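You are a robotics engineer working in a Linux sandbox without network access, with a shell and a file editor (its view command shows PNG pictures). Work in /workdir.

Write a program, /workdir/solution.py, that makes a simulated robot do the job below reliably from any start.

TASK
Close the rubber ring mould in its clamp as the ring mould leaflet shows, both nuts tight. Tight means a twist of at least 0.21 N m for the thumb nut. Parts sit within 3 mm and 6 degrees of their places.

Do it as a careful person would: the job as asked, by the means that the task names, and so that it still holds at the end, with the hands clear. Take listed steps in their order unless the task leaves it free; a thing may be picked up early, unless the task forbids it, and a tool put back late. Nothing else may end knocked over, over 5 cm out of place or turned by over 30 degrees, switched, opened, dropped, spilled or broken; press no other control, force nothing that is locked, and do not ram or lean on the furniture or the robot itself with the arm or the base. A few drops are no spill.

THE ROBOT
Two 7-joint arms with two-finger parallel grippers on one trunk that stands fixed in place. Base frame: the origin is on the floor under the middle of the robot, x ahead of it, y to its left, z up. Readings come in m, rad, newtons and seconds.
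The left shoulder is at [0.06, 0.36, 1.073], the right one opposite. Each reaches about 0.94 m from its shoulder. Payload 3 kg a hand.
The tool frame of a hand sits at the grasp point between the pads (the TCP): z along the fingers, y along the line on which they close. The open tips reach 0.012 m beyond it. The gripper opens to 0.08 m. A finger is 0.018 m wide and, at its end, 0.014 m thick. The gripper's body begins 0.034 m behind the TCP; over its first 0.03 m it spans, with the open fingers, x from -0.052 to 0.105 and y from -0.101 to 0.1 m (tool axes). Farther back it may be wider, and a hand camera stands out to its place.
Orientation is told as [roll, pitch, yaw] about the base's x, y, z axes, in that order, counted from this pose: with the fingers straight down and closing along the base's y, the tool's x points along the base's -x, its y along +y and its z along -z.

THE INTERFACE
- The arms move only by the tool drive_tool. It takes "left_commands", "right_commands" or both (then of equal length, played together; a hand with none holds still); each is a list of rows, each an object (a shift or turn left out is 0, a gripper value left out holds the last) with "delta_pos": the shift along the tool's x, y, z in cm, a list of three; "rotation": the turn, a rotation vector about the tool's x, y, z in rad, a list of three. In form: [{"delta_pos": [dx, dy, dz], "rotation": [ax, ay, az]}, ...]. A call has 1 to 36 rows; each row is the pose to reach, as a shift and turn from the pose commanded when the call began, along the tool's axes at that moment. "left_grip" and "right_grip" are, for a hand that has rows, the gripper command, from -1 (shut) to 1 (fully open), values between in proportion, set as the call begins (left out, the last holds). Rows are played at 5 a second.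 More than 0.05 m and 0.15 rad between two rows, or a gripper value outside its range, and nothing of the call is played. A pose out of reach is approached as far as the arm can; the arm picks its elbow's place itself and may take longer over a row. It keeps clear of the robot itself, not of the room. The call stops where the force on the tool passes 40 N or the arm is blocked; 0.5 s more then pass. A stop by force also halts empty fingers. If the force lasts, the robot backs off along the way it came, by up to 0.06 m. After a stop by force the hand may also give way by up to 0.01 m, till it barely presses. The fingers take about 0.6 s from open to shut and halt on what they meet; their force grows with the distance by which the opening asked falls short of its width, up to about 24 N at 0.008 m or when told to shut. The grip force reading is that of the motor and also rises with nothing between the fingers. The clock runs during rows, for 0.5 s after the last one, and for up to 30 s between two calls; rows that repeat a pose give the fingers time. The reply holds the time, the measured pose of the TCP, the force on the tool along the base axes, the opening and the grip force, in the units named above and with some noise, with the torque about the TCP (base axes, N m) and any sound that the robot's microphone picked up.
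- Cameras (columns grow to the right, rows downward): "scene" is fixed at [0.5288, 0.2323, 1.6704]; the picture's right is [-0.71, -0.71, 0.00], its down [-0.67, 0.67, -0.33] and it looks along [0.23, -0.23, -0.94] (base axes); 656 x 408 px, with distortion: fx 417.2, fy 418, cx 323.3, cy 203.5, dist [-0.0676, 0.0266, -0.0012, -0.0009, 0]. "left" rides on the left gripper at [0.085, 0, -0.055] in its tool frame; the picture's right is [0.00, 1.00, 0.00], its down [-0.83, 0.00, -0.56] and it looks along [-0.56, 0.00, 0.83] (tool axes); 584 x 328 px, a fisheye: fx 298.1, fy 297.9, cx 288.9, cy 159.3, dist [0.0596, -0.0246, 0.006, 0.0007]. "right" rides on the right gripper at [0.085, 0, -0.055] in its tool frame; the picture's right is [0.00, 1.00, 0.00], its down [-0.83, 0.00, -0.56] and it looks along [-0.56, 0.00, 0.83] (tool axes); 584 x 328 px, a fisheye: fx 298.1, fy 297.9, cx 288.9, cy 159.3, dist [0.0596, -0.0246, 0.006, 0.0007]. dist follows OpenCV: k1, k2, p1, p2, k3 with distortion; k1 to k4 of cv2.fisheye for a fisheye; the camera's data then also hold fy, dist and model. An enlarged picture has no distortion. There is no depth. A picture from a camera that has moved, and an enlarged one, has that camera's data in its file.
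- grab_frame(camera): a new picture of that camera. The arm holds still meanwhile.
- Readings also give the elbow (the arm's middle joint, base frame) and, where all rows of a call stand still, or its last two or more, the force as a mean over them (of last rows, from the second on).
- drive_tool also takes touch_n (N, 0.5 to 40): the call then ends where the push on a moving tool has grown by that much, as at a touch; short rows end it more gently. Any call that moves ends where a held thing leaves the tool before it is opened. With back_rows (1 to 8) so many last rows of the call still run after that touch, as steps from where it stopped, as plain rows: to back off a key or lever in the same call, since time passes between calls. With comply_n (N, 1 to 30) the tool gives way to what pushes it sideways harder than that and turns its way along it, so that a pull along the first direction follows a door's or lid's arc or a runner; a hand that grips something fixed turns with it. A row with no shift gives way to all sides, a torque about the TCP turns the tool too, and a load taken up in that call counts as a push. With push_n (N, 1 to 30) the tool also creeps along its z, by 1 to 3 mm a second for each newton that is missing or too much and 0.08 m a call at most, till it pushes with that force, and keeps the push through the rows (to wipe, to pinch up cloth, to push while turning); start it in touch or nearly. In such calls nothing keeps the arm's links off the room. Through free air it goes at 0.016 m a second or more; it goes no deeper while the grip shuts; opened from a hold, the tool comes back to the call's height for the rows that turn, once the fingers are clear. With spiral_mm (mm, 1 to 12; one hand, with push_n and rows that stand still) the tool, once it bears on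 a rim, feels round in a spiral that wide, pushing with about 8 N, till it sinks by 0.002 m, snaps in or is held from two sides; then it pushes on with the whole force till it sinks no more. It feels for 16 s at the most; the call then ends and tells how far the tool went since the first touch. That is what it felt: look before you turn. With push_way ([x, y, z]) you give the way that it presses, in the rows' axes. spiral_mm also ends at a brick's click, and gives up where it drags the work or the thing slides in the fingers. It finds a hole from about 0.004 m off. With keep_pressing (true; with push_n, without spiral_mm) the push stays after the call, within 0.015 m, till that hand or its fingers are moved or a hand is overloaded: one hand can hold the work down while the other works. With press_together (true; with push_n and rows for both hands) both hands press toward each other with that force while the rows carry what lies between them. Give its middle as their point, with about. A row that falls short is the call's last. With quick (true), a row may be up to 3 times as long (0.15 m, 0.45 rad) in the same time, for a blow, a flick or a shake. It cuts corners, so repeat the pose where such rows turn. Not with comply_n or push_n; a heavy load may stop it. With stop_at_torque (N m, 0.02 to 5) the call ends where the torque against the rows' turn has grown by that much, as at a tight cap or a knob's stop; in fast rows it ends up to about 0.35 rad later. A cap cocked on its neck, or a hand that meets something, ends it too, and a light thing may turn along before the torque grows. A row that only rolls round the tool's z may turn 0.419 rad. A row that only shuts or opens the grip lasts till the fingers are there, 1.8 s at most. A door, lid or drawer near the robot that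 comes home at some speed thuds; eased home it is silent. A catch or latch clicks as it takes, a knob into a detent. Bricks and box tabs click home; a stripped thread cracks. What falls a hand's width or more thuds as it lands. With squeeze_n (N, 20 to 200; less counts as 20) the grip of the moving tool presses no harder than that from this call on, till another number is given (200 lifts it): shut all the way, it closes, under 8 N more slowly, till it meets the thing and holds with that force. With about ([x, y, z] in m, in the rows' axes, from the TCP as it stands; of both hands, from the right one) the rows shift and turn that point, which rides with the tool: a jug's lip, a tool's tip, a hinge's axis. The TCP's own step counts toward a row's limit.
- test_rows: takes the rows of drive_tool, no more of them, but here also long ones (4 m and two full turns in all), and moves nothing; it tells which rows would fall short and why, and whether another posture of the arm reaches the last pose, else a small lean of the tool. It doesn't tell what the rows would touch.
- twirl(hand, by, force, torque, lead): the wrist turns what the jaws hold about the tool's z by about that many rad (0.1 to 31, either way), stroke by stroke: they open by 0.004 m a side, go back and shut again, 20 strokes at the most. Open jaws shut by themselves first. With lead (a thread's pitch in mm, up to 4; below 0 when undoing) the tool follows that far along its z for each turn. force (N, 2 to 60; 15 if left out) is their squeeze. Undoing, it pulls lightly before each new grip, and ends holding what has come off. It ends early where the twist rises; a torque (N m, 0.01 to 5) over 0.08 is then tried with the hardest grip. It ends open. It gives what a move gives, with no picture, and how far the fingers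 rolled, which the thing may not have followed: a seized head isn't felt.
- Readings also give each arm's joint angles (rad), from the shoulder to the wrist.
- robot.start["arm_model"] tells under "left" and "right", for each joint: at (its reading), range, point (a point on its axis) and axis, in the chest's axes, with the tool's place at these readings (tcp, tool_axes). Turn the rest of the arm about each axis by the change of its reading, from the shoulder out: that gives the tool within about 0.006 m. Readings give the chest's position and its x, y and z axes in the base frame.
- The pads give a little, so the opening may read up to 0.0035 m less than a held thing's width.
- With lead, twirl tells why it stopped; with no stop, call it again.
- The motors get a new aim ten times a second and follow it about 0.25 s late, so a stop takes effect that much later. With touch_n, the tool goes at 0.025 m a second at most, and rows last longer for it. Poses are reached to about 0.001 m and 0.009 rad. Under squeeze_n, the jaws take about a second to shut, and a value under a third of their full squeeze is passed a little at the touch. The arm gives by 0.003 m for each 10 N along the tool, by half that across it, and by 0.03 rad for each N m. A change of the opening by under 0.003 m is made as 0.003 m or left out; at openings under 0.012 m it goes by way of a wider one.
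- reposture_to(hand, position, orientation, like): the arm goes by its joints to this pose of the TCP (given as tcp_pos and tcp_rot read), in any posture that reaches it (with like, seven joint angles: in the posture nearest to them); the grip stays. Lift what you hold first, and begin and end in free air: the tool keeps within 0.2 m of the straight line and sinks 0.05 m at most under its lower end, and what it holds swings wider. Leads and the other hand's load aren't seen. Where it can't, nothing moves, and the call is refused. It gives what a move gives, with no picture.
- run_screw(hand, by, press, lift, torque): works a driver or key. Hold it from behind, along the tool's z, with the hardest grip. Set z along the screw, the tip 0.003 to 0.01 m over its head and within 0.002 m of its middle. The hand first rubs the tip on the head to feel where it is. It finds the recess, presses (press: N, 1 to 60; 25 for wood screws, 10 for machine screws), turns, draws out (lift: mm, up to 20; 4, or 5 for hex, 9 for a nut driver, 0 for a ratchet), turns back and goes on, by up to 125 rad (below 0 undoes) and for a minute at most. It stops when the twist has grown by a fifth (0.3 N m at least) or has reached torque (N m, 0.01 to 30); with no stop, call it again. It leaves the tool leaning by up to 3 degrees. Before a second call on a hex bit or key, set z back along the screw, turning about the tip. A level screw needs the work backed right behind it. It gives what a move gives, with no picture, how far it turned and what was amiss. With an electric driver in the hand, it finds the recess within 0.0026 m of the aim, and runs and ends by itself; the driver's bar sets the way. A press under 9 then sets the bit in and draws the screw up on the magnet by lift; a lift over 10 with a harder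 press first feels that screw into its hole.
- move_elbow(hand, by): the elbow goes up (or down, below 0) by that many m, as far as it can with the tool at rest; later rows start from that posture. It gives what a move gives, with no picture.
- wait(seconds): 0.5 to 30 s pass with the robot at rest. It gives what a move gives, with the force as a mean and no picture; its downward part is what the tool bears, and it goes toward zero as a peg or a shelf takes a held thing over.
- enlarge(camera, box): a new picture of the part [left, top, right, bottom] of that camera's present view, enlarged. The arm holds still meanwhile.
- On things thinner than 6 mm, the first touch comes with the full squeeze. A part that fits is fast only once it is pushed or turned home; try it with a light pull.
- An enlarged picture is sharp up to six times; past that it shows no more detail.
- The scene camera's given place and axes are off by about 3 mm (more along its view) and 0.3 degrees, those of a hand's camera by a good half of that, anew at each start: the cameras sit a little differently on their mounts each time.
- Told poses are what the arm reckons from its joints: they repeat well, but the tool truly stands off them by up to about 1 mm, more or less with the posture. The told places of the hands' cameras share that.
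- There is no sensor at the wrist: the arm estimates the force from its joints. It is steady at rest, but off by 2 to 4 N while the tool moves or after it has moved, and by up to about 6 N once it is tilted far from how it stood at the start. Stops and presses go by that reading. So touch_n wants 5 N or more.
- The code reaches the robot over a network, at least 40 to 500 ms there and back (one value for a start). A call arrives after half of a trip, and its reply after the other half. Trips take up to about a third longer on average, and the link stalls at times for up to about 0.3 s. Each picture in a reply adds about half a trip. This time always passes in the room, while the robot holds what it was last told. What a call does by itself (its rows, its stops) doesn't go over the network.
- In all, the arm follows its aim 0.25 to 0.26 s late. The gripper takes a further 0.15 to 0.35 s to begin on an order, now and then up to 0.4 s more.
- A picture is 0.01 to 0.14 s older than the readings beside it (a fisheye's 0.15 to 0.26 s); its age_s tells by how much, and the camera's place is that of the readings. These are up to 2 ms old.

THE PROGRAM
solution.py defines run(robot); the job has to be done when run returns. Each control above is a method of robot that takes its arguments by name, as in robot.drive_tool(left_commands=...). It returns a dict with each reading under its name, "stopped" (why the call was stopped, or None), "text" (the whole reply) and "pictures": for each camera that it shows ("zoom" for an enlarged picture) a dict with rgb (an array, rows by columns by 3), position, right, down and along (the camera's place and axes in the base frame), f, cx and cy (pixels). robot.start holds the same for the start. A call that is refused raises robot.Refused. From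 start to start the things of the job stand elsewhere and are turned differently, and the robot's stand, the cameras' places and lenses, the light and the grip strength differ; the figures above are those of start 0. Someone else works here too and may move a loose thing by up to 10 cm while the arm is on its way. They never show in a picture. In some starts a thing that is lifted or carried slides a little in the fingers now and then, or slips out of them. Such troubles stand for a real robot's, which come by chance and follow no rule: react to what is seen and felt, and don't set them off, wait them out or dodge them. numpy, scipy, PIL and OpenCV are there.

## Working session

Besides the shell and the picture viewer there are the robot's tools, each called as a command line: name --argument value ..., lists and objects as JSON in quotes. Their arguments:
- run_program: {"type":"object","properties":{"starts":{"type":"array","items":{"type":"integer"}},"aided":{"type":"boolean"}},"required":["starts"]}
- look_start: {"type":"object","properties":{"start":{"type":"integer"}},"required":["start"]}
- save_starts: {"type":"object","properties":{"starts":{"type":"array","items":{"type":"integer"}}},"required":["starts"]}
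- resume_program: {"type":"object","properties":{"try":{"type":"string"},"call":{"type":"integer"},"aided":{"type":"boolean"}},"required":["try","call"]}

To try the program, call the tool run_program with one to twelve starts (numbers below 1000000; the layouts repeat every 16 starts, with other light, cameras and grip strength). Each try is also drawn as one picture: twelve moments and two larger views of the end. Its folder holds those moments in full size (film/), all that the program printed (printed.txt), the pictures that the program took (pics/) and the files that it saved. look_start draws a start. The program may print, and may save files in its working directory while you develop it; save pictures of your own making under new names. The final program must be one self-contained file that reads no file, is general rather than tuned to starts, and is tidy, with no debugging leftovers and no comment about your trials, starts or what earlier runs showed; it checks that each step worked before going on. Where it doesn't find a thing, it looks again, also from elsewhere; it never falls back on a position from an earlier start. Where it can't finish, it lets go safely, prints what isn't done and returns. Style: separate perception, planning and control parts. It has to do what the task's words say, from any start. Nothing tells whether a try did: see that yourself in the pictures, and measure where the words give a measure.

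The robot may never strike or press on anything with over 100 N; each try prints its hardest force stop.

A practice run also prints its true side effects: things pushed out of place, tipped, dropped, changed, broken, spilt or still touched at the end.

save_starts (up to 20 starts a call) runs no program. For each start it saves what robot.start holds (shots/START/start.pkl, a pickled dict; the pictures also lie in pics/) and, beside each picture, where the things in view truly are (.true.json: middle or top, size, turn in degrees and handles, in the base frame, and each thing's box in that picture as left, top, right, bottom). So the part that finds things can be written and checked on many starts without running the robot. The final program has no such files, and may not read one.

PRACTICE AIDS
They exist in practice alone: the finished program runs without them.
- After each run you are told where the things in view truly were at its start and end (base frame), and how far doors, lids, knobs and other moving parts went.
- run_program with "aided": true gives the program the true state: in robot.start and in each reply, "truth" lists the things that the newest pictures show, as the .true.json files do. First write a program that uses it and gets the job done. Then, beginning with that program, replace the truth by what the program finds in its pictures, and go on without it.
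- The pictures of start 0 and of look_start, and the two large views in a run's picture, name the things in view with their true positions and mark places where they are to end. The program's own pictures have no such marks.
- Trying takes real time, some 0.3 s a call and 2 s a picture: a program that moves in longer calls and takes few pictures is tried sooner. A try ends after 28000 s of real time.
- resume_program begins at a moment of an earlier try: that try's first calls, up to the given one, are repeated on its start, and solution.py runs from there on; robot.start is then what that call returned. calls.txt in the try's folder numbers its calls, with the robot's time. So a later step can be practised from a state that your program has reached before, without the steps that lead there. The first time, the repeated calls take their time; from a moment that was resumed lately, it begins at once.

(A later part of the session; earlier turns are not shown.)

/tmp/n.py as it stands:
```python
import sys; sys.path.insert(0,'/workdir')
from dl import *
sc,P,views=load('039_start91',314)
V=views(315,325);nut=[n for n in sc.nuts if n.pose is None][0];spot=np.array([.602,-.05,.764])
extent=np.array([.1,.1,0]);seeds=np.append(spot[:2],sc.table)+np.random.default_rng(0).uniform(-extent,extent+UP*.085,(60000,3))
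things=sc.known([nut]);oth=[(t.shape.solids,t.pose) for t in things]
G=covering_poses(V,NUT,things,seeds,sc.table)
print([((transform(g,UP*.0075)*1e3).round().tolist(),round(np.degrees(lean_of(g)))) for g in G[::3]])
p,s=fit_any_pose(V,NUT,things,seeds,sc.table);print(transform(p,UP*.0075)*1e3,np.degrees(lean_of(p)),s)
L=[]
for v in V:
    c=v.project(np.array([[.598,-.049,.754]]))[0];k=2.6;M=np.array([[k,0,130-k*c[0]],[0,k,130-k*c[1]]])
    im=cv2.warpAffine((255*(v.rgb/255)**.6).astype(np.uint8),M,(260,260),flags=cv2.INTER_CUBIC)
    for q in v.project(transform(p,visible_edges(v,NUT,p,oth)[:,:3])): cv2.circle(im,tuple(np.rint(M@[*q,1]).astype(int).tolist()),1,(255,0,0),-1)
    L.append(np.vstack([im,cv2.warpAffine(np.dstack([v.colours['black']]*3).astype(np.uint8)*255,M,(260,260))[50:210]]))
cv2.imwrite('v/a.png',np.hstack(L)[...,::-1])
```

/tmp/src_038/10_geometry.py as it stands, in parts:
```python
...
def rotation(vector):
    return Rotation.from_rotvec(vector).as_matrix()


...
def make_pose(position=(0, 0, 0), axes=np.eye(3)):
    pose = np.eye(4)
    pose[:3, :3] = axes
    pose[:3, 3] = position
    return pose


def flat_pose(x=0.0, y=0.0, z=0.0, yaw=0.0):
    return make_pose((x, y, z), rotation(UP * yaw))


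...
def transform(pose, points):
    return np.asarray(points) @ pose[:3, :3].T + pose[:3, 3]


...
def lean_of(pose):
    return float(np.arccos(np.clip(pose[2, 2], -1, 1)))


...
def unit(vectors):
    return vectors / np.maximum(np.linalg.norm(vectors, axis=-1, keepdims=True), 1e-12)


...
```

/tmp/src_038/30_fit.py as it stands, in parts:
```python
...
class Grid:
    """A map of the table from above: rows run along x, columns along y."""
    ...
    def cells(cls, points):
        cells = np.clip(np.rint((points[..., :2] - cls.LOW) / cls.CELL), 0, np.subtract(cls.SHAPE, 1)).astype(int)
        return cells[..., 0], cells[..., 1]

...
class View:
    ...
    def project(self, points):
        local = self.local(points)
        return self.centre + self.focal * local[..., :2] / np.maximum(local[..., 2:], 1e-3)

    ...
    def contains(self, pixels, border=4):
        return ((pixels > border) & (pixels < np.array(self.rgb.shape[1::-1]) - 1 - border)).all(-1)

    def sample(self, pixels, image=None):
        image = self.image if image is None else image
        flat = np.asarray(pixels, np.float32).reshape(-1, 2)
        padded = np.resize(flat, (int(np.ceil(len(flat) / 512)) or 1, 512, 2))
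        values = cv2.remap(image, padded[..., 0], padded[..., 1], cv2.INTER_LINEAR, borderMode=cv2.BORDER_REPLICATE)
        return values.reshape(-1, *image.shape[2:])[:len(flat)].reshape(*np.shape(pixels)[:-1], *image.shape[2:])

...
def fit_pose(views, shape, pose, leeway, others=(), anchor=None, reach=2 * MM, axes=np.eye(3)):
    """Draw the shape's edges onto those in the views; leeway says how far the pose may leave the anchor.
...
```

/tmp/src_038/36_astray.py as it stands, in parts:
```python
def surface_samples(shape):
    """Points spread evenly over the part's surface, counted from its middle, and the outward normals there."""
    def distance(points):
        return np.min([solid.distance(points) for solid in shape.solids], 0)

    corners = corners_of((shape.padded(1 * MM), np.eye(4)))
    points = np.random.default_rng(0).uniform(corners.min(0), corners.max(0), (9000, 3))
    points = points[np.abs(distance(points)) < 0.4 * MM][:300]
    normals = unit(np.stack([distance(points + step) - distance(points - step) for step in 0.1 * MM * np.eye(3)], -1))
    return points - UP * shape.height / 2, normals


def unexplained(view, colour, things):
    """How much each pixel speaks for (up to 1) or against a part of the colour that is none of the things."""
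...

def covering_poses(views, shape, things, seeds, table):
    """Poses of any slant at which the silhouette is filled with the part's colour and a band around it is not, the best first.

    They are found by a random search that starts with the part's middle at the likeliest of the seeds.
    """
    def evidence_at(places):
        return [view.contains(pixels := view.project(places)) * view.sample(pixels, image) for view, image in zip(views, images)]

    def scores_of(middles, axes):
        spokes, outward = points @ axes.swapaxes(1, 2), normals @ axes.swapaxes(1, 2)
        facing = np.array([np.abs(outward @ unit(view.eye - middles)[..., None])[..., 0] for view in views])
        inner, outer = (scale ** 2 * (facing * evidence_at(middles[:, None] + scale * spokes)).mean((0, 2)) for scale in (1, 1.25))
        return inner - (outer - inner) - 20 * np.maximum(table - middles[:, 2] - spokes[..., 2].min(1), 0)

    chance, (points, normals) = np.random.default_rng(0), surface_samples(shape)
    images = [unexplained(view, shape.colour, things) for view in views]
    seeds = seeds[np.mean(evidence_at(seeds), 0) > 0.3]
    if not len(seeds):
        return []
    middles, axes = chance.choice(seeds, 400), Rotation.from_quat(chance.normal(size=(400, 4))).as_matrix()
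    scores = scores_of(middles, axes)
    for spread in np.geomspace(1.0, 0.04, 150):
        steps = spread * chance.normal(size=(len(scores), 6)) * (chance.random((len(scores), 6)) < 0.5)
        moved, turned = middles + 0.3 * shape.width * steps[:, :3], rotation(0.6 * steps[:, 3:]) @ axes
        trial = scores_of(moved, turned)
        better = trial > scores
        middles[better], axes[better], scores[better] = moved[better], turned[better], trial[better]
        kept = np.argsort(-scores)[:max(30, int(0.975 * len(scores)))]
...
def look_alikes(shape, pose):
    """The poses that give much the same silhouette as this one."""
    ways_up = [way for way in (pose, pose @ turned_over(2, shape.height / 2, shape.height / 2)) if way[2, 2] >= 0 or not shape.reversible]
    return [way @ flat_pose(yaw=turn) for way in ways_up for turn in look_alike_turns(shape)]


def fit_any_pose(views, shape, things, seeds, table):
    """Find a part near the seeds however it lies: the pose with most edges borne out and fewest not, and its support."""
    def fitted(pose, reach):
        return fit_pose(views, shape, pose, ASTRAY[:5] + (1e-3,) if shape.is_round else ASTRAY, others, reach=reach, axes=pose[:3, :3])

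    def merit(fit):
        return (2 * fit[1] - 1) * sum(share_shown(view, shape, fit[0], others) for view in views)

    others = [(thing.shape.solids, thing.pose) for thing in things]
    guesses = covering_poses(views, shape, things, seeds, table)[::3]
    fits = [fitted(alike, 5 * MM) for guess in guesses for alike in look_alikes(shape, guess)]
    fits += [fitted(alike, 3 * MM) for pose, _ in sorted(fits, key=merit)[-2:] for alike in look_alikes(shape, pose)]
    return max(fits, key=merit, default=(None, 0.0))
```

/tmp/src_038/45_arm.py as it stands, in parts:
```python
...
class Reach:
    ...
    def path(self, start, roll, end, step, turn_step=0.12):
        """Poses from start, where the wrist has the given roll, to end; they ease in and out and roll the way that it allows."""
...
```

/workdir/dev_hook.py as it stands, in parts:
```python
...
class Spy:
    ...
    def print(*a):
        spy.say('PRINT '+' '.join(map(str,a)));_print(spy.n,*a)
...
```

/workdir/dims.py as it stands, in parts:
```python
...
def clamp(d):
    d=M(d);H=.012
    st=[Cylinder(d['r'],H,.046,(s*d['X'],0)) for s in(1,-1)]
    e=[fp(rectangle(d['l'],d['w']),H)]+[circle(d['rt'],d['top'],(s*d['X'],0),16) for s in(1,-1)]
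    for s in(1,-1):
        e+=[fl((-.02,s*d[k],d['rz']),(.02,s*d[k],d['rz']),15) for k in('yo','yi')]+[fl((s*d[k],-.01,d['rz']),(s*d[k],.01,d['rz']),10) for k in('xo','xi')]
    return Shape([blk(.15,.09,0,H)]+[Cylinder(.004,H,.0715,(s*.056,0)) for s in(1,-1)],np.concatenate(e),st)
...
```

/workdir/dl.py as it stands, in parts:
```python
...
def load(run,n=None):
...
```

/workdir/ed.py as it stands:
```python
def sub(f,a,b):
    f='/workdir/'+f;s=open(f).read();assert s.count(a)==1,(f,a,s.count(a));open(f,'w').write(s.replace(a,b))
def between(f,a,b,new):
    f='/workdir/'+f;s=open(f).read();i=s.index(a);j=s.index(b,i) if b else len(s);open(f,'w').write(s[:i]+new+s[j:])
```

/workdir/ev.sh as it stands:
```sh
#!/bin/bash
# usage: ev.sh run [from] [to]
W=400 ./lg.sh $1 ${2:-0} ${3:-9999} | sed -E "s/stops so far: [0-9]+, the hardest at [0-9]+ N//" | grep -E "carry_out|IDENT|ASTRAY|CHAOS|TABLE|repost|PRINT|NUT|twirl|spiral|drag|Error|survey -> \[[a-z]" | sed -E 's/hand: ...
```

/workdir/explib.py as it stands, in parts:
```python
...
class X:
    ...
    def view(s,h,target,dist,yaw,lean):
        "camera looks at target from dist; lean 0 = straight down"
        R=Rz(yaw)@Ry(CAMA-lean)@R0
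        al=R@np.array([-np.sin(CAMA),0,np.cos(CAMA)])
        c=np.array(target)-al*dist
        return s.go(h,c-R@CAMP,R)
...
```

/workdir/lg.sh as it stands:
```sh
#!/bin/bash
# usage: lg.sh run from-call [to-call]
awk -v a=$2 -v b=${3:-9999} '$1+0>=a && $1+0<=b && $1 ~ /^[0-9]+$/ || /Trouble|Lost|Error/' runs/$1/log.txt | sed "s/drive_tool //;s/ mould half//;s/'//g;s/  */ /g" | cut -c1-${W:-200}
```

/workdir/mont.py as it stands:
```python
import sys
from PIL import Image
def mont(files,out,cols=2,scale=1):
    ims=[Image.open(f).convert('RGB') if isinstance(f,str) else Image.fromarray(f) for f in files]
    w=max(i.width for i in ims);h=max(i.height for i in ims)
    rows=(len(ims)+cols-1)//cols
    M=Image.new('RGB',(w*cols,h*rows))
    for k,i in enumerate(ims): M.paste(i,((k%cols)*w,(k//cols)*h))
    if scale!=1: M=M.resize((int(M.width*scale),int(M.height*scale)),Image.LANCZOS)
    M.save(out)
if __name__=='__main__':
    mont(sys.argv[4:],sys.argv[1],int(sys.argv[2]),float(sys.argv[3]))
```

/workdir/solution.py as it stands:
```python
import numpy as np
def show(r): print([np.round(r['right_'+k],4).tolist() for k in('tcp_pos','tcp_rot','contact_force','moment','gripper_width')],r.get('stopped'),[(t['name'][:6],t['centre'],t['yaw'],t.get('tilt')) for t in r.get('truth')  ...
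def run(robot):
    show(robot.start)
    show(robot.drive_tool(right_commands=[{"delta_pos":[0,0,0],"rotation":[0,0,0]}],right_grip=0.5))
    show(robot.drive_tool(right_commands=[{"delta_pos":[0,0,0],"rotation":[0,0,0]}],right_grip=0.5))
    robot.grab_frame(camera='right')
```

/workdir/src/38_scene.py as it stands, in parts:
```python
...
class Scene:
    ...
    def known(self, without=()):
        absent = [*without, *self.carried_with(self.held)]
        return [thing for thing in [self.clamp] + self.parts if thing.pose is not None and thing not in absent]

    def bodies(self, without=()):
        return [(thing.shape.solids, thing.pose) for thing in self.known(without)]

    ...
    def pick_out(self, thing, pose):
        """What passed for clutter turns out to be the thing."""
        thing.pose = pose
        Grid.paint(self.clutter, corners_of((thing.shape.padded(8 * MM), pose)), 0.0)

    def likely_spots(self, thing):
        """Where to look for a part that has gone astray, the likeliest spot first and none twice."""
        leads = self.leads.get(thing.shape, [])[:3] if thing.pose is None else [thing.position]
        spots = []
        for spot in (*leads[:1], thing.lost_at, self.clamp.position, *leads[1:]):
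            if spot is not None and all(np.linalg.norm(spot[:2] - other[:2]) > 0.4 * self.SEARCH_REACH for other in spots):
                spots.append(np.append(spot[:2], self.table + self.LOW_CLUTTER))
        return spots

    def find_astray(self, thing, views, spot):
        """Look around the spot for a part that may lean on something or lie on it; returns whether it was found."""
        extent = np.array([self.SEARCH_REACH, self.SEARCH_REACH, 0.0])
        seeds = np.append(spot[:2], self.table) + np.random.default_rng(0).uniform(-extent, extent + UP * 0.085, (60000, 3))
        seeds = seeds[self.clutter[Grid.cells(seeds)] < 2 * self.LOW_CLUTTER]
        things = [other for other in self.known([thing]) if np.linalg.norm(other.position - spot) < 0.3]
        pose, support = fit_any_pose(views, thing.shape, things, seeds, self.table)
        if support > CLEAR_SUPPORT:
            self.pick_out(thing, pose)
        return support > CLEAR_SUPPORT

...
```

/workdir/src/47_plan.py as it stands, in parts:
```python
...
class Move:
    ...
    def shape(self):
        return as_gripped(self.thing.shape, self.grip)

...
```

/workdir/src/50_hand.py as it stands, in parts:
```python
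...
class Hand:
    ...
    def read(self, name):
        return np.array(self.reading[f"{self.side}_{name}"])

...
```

View /workdir/v/a.png

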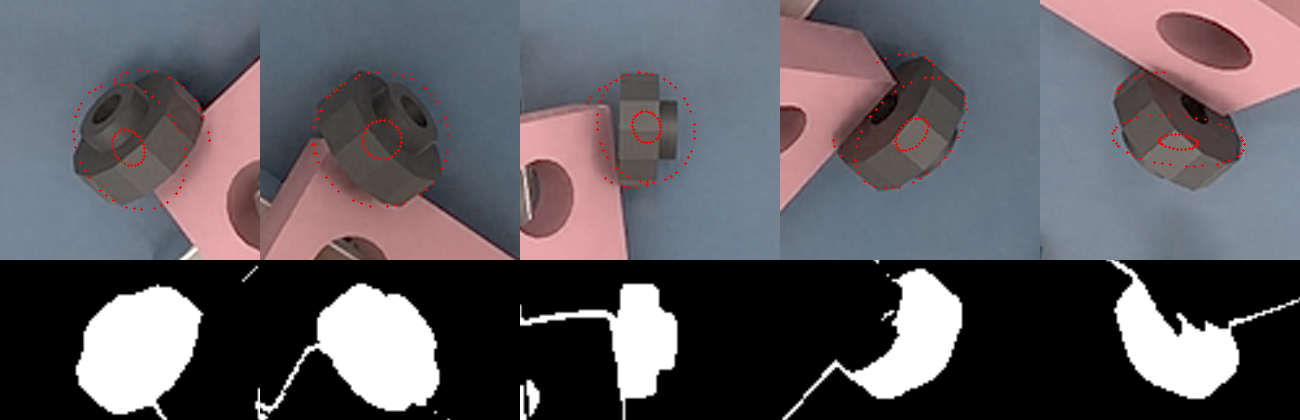

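```bash
cd /workdir && cat > /tmp/e.py <<'E'
import sys; sys.path.insert(0,'/workdir')
from ed import *
f='src/36_astray.py'
sub(f,"    return points - UP * shape.height / 2, normals\n","    outside = distance(points + 1 * MM * normals) > 0.4 * MM\n    return points[outside] - UP * shape.height / 2, normals[outside]\n")
E
python /tmp/e.py; python /tmp/n.py; sed 's/views(315,325)/views(326,334)/' /tmp/n.py | python - ; sed 's/views(315,325)/views(391,400)/; s/,314)/,386)/' /tmp/n.py | python -;  ./ev.sh 038_start83 455 500 | grep ASTRAY | cut -c1-200
```

```text
[([601.0, -51.0, 754.0], 10), ([601.0, -51.0, 753.0], 10), ([601.0, -51.0, 754.0], 12), ([601.0, -51.0, 756.0], 177), ([602.0, -51.0, 756.0], 176), ([601.0, -51.0, 756.0], 175), ([601.0, -51.0, 753.0], 27), ([601.0, -51.0, 753.0], 18), ([600.0, -50.0, 757.0], 156), ([602.0, -50.0, 753.0], 11)]
[602.53 -49.54 752.19] 35.35607390864883 0.4639717638492584
[([600.0, -50.0, 755.0], 48), ([600.0, -50.0, 754.0], 52), ([601.0, -50.0, 755.0], 24), ([601.0, -50.0, 755.0], 165), ([600.0, -51.0, 754.0], 35), ([601.0, -50.0, 755.0], 46), ([600.0, -51.0, 754.0], 40), ([601.0, -51.0, 754.0], 40), ([602.0, -50.0, 756.0], 158), ([602.0, -50.0, 758.0], 175)]
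[603.01 -50.8  752.2 ] 28.96003655373289 0.5223549604415894
461 1107 ASTRAY thumb nut v5 spot=[575.8 103.6] True mid=[575.9 105. 747.1] lean=180 roll=0 err=[11.9 15. 0.1] 8.0 [([0.564, 0.09, 0.747], 0), ([0.519
483 1157 ASTRAY thumb nut v5 spot=[576.1 135.1] False [([0.58, 0.136, 0.754], 90), ([0.616, -0.021, 0.807], 0)]
495 1188 ASTRAY thumb nut v5 spot=[571.7 -55.6] False [([0.58, 0.136, 0.754], 90), ([0.616, -0.021, 0.807], 0)]Traceback (most recent call last):
  File "<stdin>", line 4, in <module>
IndexError: list index out of range
```

```bash
cd /workdir && cat > /tmp/n2.py <<'E'
import sys; sys.path.insert(0,'/workdir')
from dl import *
sc,P,views=load('039_start91',314)
V=views(315,325);nut=[n for n in sc.nuts if n.pose is None][0]
things=sc.known([nut]);oth=[(t.shape.solids,t.pose) for t in things]
images=[unexplained(v,'black',things) for v in V];points,normals=surface_samples(NUT);print(len(points),(abs(normals[:,2])>.7).mean())
def ev(p): return [v.contains(px:=v.project(p))*v.sample(px,im) for v,im in zip(V,images)]
def sco(m,a):
    sp,out=points@a.T,normals@a.T;f=np.array([np.abs(out@unit(v.eye-m)) for v in V])
    return [round(s**2*(f*ev(m+s*sp)).mean(),3) for s in(1,1.25)],f.mean()
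for yaw in range(0,360,30):
    p=make_pose((.598,-.049,.7546),rotation(UP*np.radians(yaw))@rotation([0,np.pi/2,0]));q,s=fit_pose(V,NUT,p@flat_pose(z=-.0075),ASTRAY,oth,reach=5*MM)
    print(yaw,sco(p[:3,3],p[:3,:3]),round(s,2),sco(transform(q,UP*.0075),q[:3,:3]))
print(sco(np.array([.601,-.051,.754]),np.eye(3)))
E
python /tmp/n2.py | sed 's/np.float..//g' | cut -c1-100
```

```text
262 0.4961832061068702
0 ([(0.263), (0.105)], (0.45841273295839785)) 0.77 ([(0.297), (0.122)], (0.46551514019985224))
30 ([(0.2), (0.101)], (0.42364879921699083)) 0.36 ([(0.203), (0.019)], (0.4536003529785485))
60 ([(0.183), (0.095)], (0.46599282889567)) 0.35 ([(0.216), (0.146)], (0.4620181181348946))
90 ([(0.183), (0.102)], (0.4655918789472813)) 0.31 ([(0.164), (0.077)], (0.4505742731167565))
120 ([(0.191), (0.111)], (0.4294859843003406)) 0.34 ([(0.176), (0.099)], (0.44392478062934665))
150 ([(0.222), (0.133)], (0.4622651315391213)) 0.37 ([(0.257), (0.148)], (0.467253266882869))
180 ([(0.232), (0.109)], (0.4589917706734508)) 0.36 ([(0.238), (0.13)], (0.4625950113291097))
210 ([(0.206), (0.101)], (0.42392421010475356)) 0.32 ([(0.166), (0.074)], (0.43025043683099495))
240 ([(0.187), (0.077)], (0.46641876159351975)) 0.36 ([(0.172), (0.072)], (0.4566443168180858))
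270 ([(0.187), (0.084)], (0.46584279467015394)) 0.27 ([(0.207), (0.092)], (0.46129433048787016))
300 ([(0.214), (0.102)], (0.4296087280251543)) 0.4 ([(0.242), (0.17)], (0.44023503468140307))
330 ([(0.28), (0.121)], (0.4619496574206889)) 0.77 ([(0.297), (0.122)], (0.4655499015569108))
([(0.18), (-0.088)], (0.5835306309310537))
```

```bash
cd /workdir && sed -i 's/return inner - (outer - inner) - 20/return inner - 0.6 * (outer - inner) - 20/' src/36_astray.py && cat > /tmp/ar.py <<'E'
import sys,re; sys.path.insert(0,'/workdir')
from dl import *
import multiprocessing as mp
J=[]
for f in sorted(glob.glob('runs/03[89]*/log.txt')):
    seen=set()
    for l in open(f):
        m=re.match(r'\s*(\d+)\s+\d+\s+ASTRAY (.*) v(\d) spot=\[(.*?)\] (True|False).*?(\[\(\[.*)$',l)
        if m and int(m[1])<760 and m[6] not in seen: seen.add(m[6]);J.append((f.split('/')[1],int(m[1]),m[2],int(m[3]),np.array(m[4].split(),float)/1e3,m[5],eval(m[6])))
def g(j):
    run,n,name,k,spot,was,T=j
    sc,P,views=load(run,n-1);V=views(n-14,n)[-k:]
    t=sorted([p for p in sc.loose if p.name==name],key=lambda p:p.pose is not None)[0]
    ok=sc.find_astray(t,V,np.append(spot,.764))
    if not ok: return (run,n,name,was,'notfound',round(min(np.linalg.norm(c[:2]-spot) for c,_ in T),3))
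    c,tilt=min(T,key=lambda x:np.linalg.norm(t.middle-x[0]));e=np.linalg.norm(t.middle-c)*1e3;l=np.degrees(lean_of(t.pose))
    d=min(abs(l-tilt),abs(180-l-tilt) if t.shape.reversible else 999)
    return None if e<2.5 and d<6 else (run,n,name,was,round(e,1),round(l),tilt)
with mp.Pool(2) as p: R=p.map(g,J,1)
print(len(J));[print(r) for r in R if r]
E
export OMP_NUM_THREADS=1 OPENBLAS_NUM_THREADS=1; time python /tmp/ar.py
```

```text
72
('038_start82', 203, 'slim core', 'False', 'notfound', np.float64(0.138))
('038_start83', 341, 'pressure plate', 'True', np.float64(120.7), 0, 0)
('038_start83', 461, 'thumb nut', 'True', np.float64(19.1), 180, 0)
('038_start88', 200, 'slim core', 'True', 'notfound', np.float64(0.0))
('039_start82', 216, 'slim core', 'False', 'notfound', np.float64(0.001))
('039_start82', 400, 'sprue bush', 'True', 'notfound', np.float64(0.005))
('039_start82', 663, 'sprue bush', 'True', np.float64(353.7), 88, 0)
('039_start87', 254, 'slim core', 'False', 'notfound', np.float64(0.001))
('039_start88', 180, 'slim core', 'True', 'notfound', np.float64(0.004))
('039_start90', 136, 'stout core', 'False', 'notfound', np.float64(0.001))
('039_start90', 199, 'slim core', 'False', 'notfound', np.float64(0.369))
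('039_start91', 162, 'stout core', 'True', 'notfound', np.float64(0.0))
('039_start91', 235, 'slim core', 'False', 'notfound', np.float64(0.295))
('039_start92', 374, 'sprue bush', 'False', 'notfound', np.float64(0.343))
real	3m13.376s
user	6m13.362s
sys	0m3.946s
```

```bash
cd /workdir && python - <<'E'
s=open('/tmp/ar.py').read()
s=s[:s.index('def g(j)')]+'''
import dl
F=dl.fit_any_pose;C=dl.covering_poses
def g(j):
    run,n,name,k,spot,was,T=j
    sc,P,views=load(run,n-1);V=views(n-14,n)[-k:]
    t=sorted([p for p in sc.loose if p.name==name],key=lambda p:p.pose is not None)[0];o=[]
    def e(p): return (round(np.linalg.norm(transform(p,UP*t.shape.height/2)-T[0][0])*1e3),round(np.degrees(lean_of(p))))
    def f(*a):
        p,s=F(*a);o.append((p is not None and e(p),round(s,2)));return p,s
    def c(*a):
        r=C(*a);o.append([e(p) for p in r[::6]]);return r
    dl.fit_any_pose=f;dl.covering_poses=c
    p0=t.pose;s0=p0 is not None and (e(p0),round(fit_pose(V,t.shape,p0,ASTRAY,sc.bodies([t]))[1],2))
    sc.find_astray(t,V,np.append(spot,.764))
    return run,n,name,was,T[0][1],o,'known',s0
S={('038_start83',341),('038_start88',200),('039_start82',216),('039_start82',400),('039_start82',663),('039_start87',254),('039_start88',180),('039_start90',136),('039_start91',162)}
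with mp.Pool(2) as p: [print(*r) for r in p.map(g,[j for j in J if j[:2] in S],1)]
'''
open('/tmp/ar2.py','w').write(s)
E
export OMP_NUM_THREADS=1 OPENBLAS_NUM_THREADS=1; python /tmp/ar2.py; ./ev.sh 039_start82 619 745 | grep -v reposture | cut -c1-190
```

```text
038_start83 341 pressure plate True 0 [[(118, 2), (117, 6), (117, 5), (118, 177), (117, 2)], ((121, 0), 1.0)] known ((120, 0), 1.0)
038_start88 200 slim core True 0 [[(104, 84), (104, 90), (106, 89), (105, 90), (111, 63)], ((103, 103), 0.3)] known ((1, 0), 0.78)
039_start82 216 slim core False 0 [[(99, 86), (100, 87), (100, 94), (99, 99), (103, 68)], ((104, 79), 0.32)] known ((1, 0), 0.75)
039_start82 400 sprue bush True 90 [[(106, 50), (104, 45), (106, 50), (103, 56), (105, 44)], ((97, 2), 0.0)] known False
039_start82 663 sprue bush True 0 [[(354, 70), (348, 82), (348, 83), (354, 77), (349, 85)], ((354, 88), 0.53)] known False
039_start87 254 slim core False 0 [[(100, 107), (100, 109), (86, 106), (100, 117), (86, 108)], ((100, 100), 0.32)] known ((1, 0), 0.71)
039_start88 180 slim core True 0 [[(110, 94), (83, 85), (83, 86), (98, 80), (85, 74)], ((98, 84), 0.33)] known ((12, 0), 0.42)
039_start90 136 stout core False 0 [[(104, 85), (104, 103), (104, 83), (88, 90), (73, 87)], ((104, 104), 0.35)] known ((2, 0), 0.65)
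039_start91 162 stout core True 0 [[(119, 110), (106, 83), (103, 102), (103, 119), (118, 144)], ((107, 86), 0.37)] known ((1, 0), 0.74)
619 1806 PRINT Set back: the part slipped out of the fingers.
629 1826 survey -> [sprue bush]
643 1860 survey -> [sprue bush]
647 1874 IDENT sprue bush False []
649 1877 IDENT sprue bush False []
651 1879 IDENT sprue bush False []
653 1882 IDENT sprue bush False []
655 1883 IDENT sprue bush False []
657 1886 IDENT sprue bush False []
663 1904 ASTRAY sprue bush v3 spot=[632. 372.] True mid=[616.6 367.4 754.7] lean=88 roll=-54 err=[ 11.6 349.4 -54.3] 0.0 [([0.605, 0.018, 0.809], 0)]
663 1904 carry_out sprue bush left cost=2.2 host=None tilt=[0.0, 0.0]
665 1908 IDENT sprue bush False [(sprue bush, array([633.3, 369.9, 754. ]), 88, err=[ 11.6 349.4 -54.3] 0.0)]
665 1908 PRINT Set back: the sprue bush is not where it was.
677 1932 survey -> [sprue bush]
691 1965 survey -> [sprue bush]
695 1980 IDENT sprue bush False []
697 1982 IDENT sprue bush False []
699 1984 IDENT sprue bush False []
701 1987 IDENT sprue bush False []
703 1989 IDENT sprue bush False []
705 1992 IDENT sprue bush False []
713 2011 ASTRAY sprue bush v4 spot=[632. 372.] True mid=[632.4 359.6 753. ] lean=94 roll=52 err=[ 27.4 341.6 -56. ] 0.0 [([0.605, 0.018, 0.809], 0)]
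713 2011 PRINT Set back: the sprue bush cannot be brought to its place.
723 2035 survey -> [sprue bush]
738 2071 survey -> [sprue bush]
742 2085 IDENT sprue bush False []
744 2088 IDENT sprue bush False []
```

```bash
cd /workdir && cat > /tmp/e.py <<'E'
import sys; sys.path.insert(0,'/workdir')
from ed import *
f='src/36_astray.py'
between(f,'def covering_poses','    def scores_of','''def evidence_at(views, images, points):
    return np.array([view.contains(pixels := view.project(points)) * view.sample(pixels, image) for view, image in zip(views, images)])


def patches_of(points):
    """The points, parted into those that hang together as seen from above, in the order of their first ones."""
    mask = np.zeros(Grid.SHAPE, bool)
    mask[Grid.cells(points)] = True
    labels = ndimage.label(ndimage.binary_dilation(mask))[0][Grid.cells(points)]
    return [points[labels == label] for label in dict.fromkeys(labels) if (labels == label).sum() > 8]


def covering_poses(views, images, shape, seeds, table):
    """Poses of any slant at which the silhouette is filled with the part's colour and a band around it is not, the best first.

    They are found by a random search that starts with the part's middle at the seeds.
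    """
''')
sub(f,"evidence_at(middles[:, None] + scale * spokes)","evidence_at(views, images, middles[:, None] + scale * spokes)")
sub(f,").mean((0, 2)) for scale in",").mean((0, 2))\n                        for scale in")
between(f,"    images = [unexplained(view","    middles, axes = chance.choice","")
between(f,'    others = [(thing.shape.solids, thing.pose) for thing in things]','','''    others = [(thing.shape.solids, thing.pose) for thing in things]
    images = [unexplained(view, shape.colour, things) for view in views]
    found = [(None, 0.0)]
    for patch in patches_of(seeds[evidence_at(views, images, seeds).mean(0) > 0.3])[:5]:
        if found[-1][1] < FULL_SUPPORT:
            guesses = covering_poses(views, images, shape, patch, table)[::3]
            fits = [fitted(alike, 5 * MM) for guess in guesses for alike in look_alikes(shape, guess)]
            fits += [fitted(alike, 3 * MM) for pose, _ in sorted(fits, key=merit)[-2:] for alike in look_alikes(shape, pose)]
            found += sorted(fits, key=merit)[-1:]
    return max(found, key=lambda fit: fit[1])


''')
sub(f,'"""Find a part near the seeds however it lies: the pose with most edges borne out and fewest not, and its support."""','"""Find a part however it lies, near seeds given with the likeliest first; returns its pose and its support."""')
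f='src/38_scene.py'
sub(f,"        seeds = seeds[self.clutter","        seeds = seeds[np.argsort(np.linalg.norm(seeds - spot, axis=1))]\n        seeds = seeds[self.clutter")
sub(f,'''        if support > CLEAR_SUPPORT:
            self.pick_out(thing, pose)
        return support > CLEAR_SUPPORT''','''        if support > PLAIN_SUPPORT:
            self.pick_out(thing, pose)
        return support > PLAIN_SUPPORT''')
between(f,"        leads = self.leads.get(thing.shape, [])[:3]","            if spot is not None","""        sighted = None if thing.pose is None else thing.position
        spots = []
        for spot in (sighted, thing.lost_at, self.clamp.position, *self.leads.get(thing.shape, [])[:3]):
""")
E
python /tmp/e.py;export OMP_NUM_THREADS=1 OPENBLAS_NUM_THREADS=1; time python /tmp/ar.py
```

```text
72
('038_start82', 203, 'slim core', 'False', 'notfound', np.float64(0.138))
('038_start83', 341, 'pressure plate', 'True', np.float64(120.7), 0, 0)
('038_start83', 461, 'thumb nut', 'True', np.float64(19.1), 180, 0)
('039_start82', 400, 'sprue bush', 'True', np.float64(103.6), 32, 90)
('039_start82', 663, 'sprue bush', 'True', 'notfound', np.float64(0.355))
('039_start90', 136, 'stout core', 'False', 'notfound', np.float64(0.001))
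('039_start90', 199, 'slim core', 'False', 'notfound', np.float64(0.369))
('039_start91', 235, 'slim core', 'False', 'notfound', np.float64(0.295))
('039_start91', 325, 'thumb nut', 'False', 'notfound', np.float64(0.004))
('039_start92', 374, 'sprue bush', 'False', 'notfound', np.float64(0.343))
real	3m28.082s
user	6m45.168s
sys	0m5.312s
```

```bash
cd /workdir && ls && wc -l src/*.py && cat build.sh && cat dev_hook.py
```

```text
__pycache__
build.sh
bushlog.py
chaos.py
dev_collect.py
dev_hook.py
dev_survey.py
dims.py
dims2.py
dl.py
ed.py
ev.sh
exp.sh
explib.py
fv.py
grid.py
lg.sh
mont.py
mv.sh
nt.sh
pics
pk.sh
resume.py
runs
shots
solution.py
src
start0
surv.py
sv.py
v
    23 src/00_head.py
   185 src/10_geometry.py
   151 src/20_shapes.py
   247 src/30_fit.py
   200 src/35_find.py
    87 src/36_astray.py
   289 src/38_scene.py
    79 src/45_arm.py
   523 src/47_plan.py
    51 src/48_views.py
   183 src/50_hand.py
   461 src/60_job.py
  2479 total
#!/bin/bash
cd /workdir
cat src/*.py > solution.py
if [ "$1" != final ]; then cat dev_hook.py >> solution.py; fi
python -m py_compile solution.py


# ---------------- dev ----------------
import zlib, pickle, traceback, time, json
np.set_printoptions(precision=1, suppress=True, linewidth=200)
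TN={'yellow mould half':'yellow mould half','pink mould half':'pink mould half','pressure plate':'pressure plate','clamp':'mould clamp','slim core':'slim brass core','stout core':'stout brass core','sprue bush':'brass sprue bush','thumb nut':'thumb nut'}
CAP=900
class Spy:
    def __init__(s,robot):
        s.r=robot;s.start=robot.start;s.Refused=robot.Refused;s.n=0;s.truth=robot.start.get('truth');s.t=0;s.log=open('log.txt','w')
    def __getattr__(s,name):
        f=getattr(s.r,name)
        def call(**k):
            if s.n>CAP: raise KeyboardInterrupt('cap')
            r=f(**k);s.n+=1
            if r.get('truth'): s.truth=r['truth']
            s.t=r.get('time',s.t)
            if name!='enlarge':
                side=k.get('hand') or ('left' if 'left_commands' in k else 'right')
                opt={a:(round(b,2) if isinstance(b,float) else b) for a,b in k.items() if 'commands' not in a and a!='push_way'}
                g=lambda n:np.array(r.get(f'{side}_{n}',0))
                tail=' '.join(l for l in r['text'].split('\n') if not l.startswith(('left_','right_','chest','time','stops so far')) and 'joints allow' not in l)[:400].replace('the force on the tool changed by as much as was asked','TOUCH').split('; the commanded pose now')[0]
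                s.say(f"  {name} {side[0]} n={len(k.get(side+'_commands',[]))} {opt} p={g('tcp_pos')*1e3} F={g('contact_force')} Mz={g('moment')[2] if g('moment').size>1 else 0:.2f} w={g('gripper_width')*1e3:.1f}/{g('grip_force'):.0f} j3={g('joint angles')[2]:.2f} j7={g('joint angles')[6]:.2f} ez={g('elbow')[2]:.2f} | {tail}")
            return r
        return call
    def say(s,x): s.log.write(f'{s.n:3d} {s.t:5.0f} {x}\n');s.log.flush()
def terr(spy,shape,pose):
    c=[t for t in (spy.truth or []) if t['name']==TN[shape.name]]
    if not c: return ''
    mid=transform(pose,UP*(0.036 if shape.name=='clamp' else shape.height/2))
    t=min(c,key=lambda t:np.linalg.norm(np.array(t['centre'])-mid))
    return f"err={(mid-t['centre'])*1e3} {np.degrees(wrapped(yaw_of(pose)-np.radians(t['yaw']),2*np.pi if shape.name=='clamp' else shape.period)) if shape.period else 0:.1f}"
VIEWS=[];LAST=[None,None]
def install(spy):
    global fit_pose
    _fit=fit_pose
    def fit(views,shape,pose,leeway,others=(),*a,**k):
        p,s=_fit(views,shape,pose,leeway,others,*a,**k)
        if not QUIET: 
            spy.say(f"    fit {shape.name} v{len(views)} sup={s:.2f} d={pose_difference(p,pose)[:3]*1e3} r={np.degrees(pose_difference(p,pose)[3:])} {terr(spy,shape,p)}")
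            v=views[-1]
            if LAST[0]!=spy.n: LAST[:]=spy.n,cv2.imencode('.jpg',v.rgb,[1,88])[1]
            VIEWS.append((spy.n,dict(n=spy.n,jpg=LAST[1],f=v.focal,c=v.centre,camera=v.camera,name=shape.name,p0=pose,p=p,s=s,
                px=v.project(transform(p,visible_edges(v,shape,p,others)[:,:3])).astype(np.float32)),shape,pose,p,s))
        return p,s
    fit_pose=fit
    def wrap(cls,name,quiet=False,show=lambda *a:''):
        f=getattr(cls,name)
        def g(self,*a,**k):
            if quiet: QUIET.append(1)
            else: spy.say(f'{name} {show(*a)}')
            try: r=f(self,*a,**k)
            finally:
                if quiet: QUIET.pop()
            if quiet: spy.say(f'{name} -> {[t.name for t in r] if isinstance(r,list) else r}')
            return r
        setattr(cls,name,g)
    wrap(Scene,'survey',True);wrap(Scene,'label_share',True);wrap(Job,'calibrate',True)
    _ml=Job.measure_load
    def ml(self,hand,place):
        b=hand.pose@hand.load_pose;_ml(self,hand,place);a=hand.pose@hand.load_pose
        spy.say(f'    MEAS slid={pose_difference(a,b)[:3]*1e3} off={pose_difference(a,place.pose)[:3]*1e3} r={np.degrees(pose_difference(a,place.pose)[3:])}')
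    Job.measure_load=ml
    _fp=Scene.find_in_place
    def fp(self,thing,place,view,tol):
        k=len(VIEWS);r=_fp(self,thing,place,view,tol)
        spy.say(f"    INPLACE {thing.name} {r} mounted={thing in self.mounted} {[(round(float(v[4][2,3]-place.pose[2,3])*1e3,1),round(float(np.degrees(lean_of(v[4])))),round(v[5],2)) for v in VIEWS[k:k+2]+VIEWS[-1:]]}");return r
    Scene.find_in_place=fp
    _id=Scene.identify
    def idf(self,view,spot,suspect):
        QUIET.append(1);r=_id(self,view,spot,suspect);QUIET.pop()
        spy.say(f"    IDENT {suspect.name} {r} {[(t.name,t.position*1e3,round(np.degrees(lean_of(t.pose))),terr(spy,t.shape,t.pose)) for t in self.loose if t.shape.is_round and t.pose is not None]}");return r
    Scene.identify=idf
    _fa=Scene.find_astray
    def fa(self,thing,views,spot):
        QUIET.append(1);r=_fa(self,thing,views,spot);QUIET.pop()
        spy.say(f"    ASTRAY {thing.name} v{len(views)} spot={spot[:2]*1e3} {r} "+(f"mid={transform(thing.pose,UP*thing.shape.height/2)*1e3} lean={np.degrees(lean_of(thing.pose)):.0f} roll={np.degrees(np.arcsin(thing.pose[2,1])):.0f} {terr(spy,thing.shape,thing.pose)} " if r else '')+str([(t['centre'],t['tilt']) for t in (spy.truth or []) if t['name']==TN[thing.name]]))
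        if r: fit_pose(views,thing.shape,thing.pose,ON_TABLE,self.bodies([thing]))
        return r
    Scene.find_astray=fa
    _st=Scene.set_table
    def st(self,z): spy.say(f'    TABLE {self.table*1e3:.1f} -> {z*1e3:.1f}');_st(self,z)
    Scene.set_table=st
    _sv=Job.surviving
    @contextmanager
    def sv(self):
        with _sv(self):
            try: yield
            except Trouble: raise
            except Exception:
                spy.say(traceback.format_exc());print('UNEXPECTED');raise
    Job.surviving=sv
    _fm=fit_mount
    def fm(*a):
        r=_fm(*a);spy.say(f'    MOUNT {r[0][:3,3]*1e3} {np.degrees(rotation_vector(r[0]))*10} z={r[1][2,3]*1e3:.1f} sup={r[2]:.2f}');return r
    globals()['fit_mount']=fm
    _un=Scene.update_nut
    def un(self,nut,view):
        QUIET.append(1);ok=_un(self,nut,view);QUIET.pop()
        p,s=fit_pose([view],NUT,nut.pose,ON_STUD,self.bodies_near(nut.position,[nut]))
        spy.say(f"    NUT ok={ok} play={self.play_under(nut)*1e3:.2f} {[(t['name'][:5],t['foot_top_z'],t['tilt'],t['yaw']) for t in (spy.truth or []) if ('nut' in t['name'] or 'plate' in t['name']) and t['centre'][2]>.78]}")
        return ok
    Scene.update_nut=un
    wrap(Job,'carry_out',show=lambda m:f"{m.thing.name} {m.side} cost={m.cost:.1f} host={m.place.host and m.place.host.name} tilt={[round(np.pi-lean_of(t),2) for t in m.tools]}")
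    for n in('drag','slide','press_from_above','line_up','push_home','let_go','read_label','run_down','fasten','put_back','tighten','withdraw'):
        if hasattr(Job,n): wrap(Job,n,show=lambda *a:' '.join(str(x) for x in a if isinstance(x,Exception)))
QUIET=[]
def dump():
    pickle.dump([v[1] for v in VIEWS],open('fits.pkl','wb'))
STATES={};RESUME=None
def things(job): return [job.scene.clamp]+job.scene.parts
def checkpoint(job,spy,start):
    sc=job.scene;T=things(job)
    STATES[spy.n]=zlib.compress(pickle.dumps(dict(poses=[t.pose for t in T],lost=[t.lost_at for t in T],mounted=[T.index(t) for t in sc.mounted],table=sc.table,clutter=sc.clutter.astype(np.float16),bare=np.packbits(sc.bare),
        mounts={s:h.mount_error for s,h in job.hands.items()},flags={k:v for k,v in vars(job).items() if isinstance(v,(bool,str,int,float))},start=start)),1)
def restore(job,st,spy):
    sc=job.scene;T=things(job)
    for t,p in zip(T,st['poses']): t.pose=p
    for t,p in zip(T,st.get('lost',())): t.lost_at=p
    sc.mounted=[T[i] for i in st['mounted']];sc.table=st['table'];sc.clutter=st['clutter'].astype(np.float32)
    sc.bare=np.unpackbits(st['bare']).reshape(Grid.SHAPE)>0
    for s,h in job.hands.items(): h.mount_error=st['mounts'][s];h.reading=spy.r.start
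    vars(job).update(st['flags']);job.calibrated=True
def run(robot):
    global print
    import zlib,base64
    spy=Spy(robot);install(spy)
    _print=print
    def print(*a):
        spy.say('PRINT '+' '.join(map(str,a)));_print(spy.n,*a)
    if RESUME:
        spy.n,st=pickle.loads(zlib.decompress(base64.b64decode(RESUME)));start=st['start']
        spy.start=dict(start,pictures={s:dict(p,rgb=np.zeros((328,584,3),np.uint8)) for s,p in start['pictures'].items()})
    else:
        start={k:v for k,v in robot.start.items() if k not in('truth','pictures')}
        start['pictures']={s:{k:v for k,v in robot.start['pictures'][s].items() if k!='rgb'} for s in('left','right')}
    job=Job(spy)
    for name in('carry_out','slide','fasten','drag','run_down','tighten','take_stock','search_for'):
        def w(name=name,f=getattr(Job,name,None)):
            def g(self,*a,**k):
                self.scene.clutter is None or checkpoint(self,spy,start);return f(self,*a,**k)
            return g
        if hasattr(Job,name): setattr(Job,name,w())
    try:
        if RESUME:
            restore(job,st,spy)
            _s=Job.survey;_g=Job.get_clear
            def skip(self): Job.survey=_s;Job.get_clear=_g
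            Job.survey=skip;Job.get_clear=lambda self:None
        if 'chaos' in globals(): chaos(job,spy)
        if 'experiment' in globals(): experiment(job,spy)
        else: job.run()
    except BaseException as e:
        spy.say(traceback.format_exc());print('EXC',repr(e))
        if job.scene.clutter is not None: checkpoint(job,spy,start)
    dump();open('states.z','wb').write(zlib.compress(pickle.dumps(STATES),1))
```

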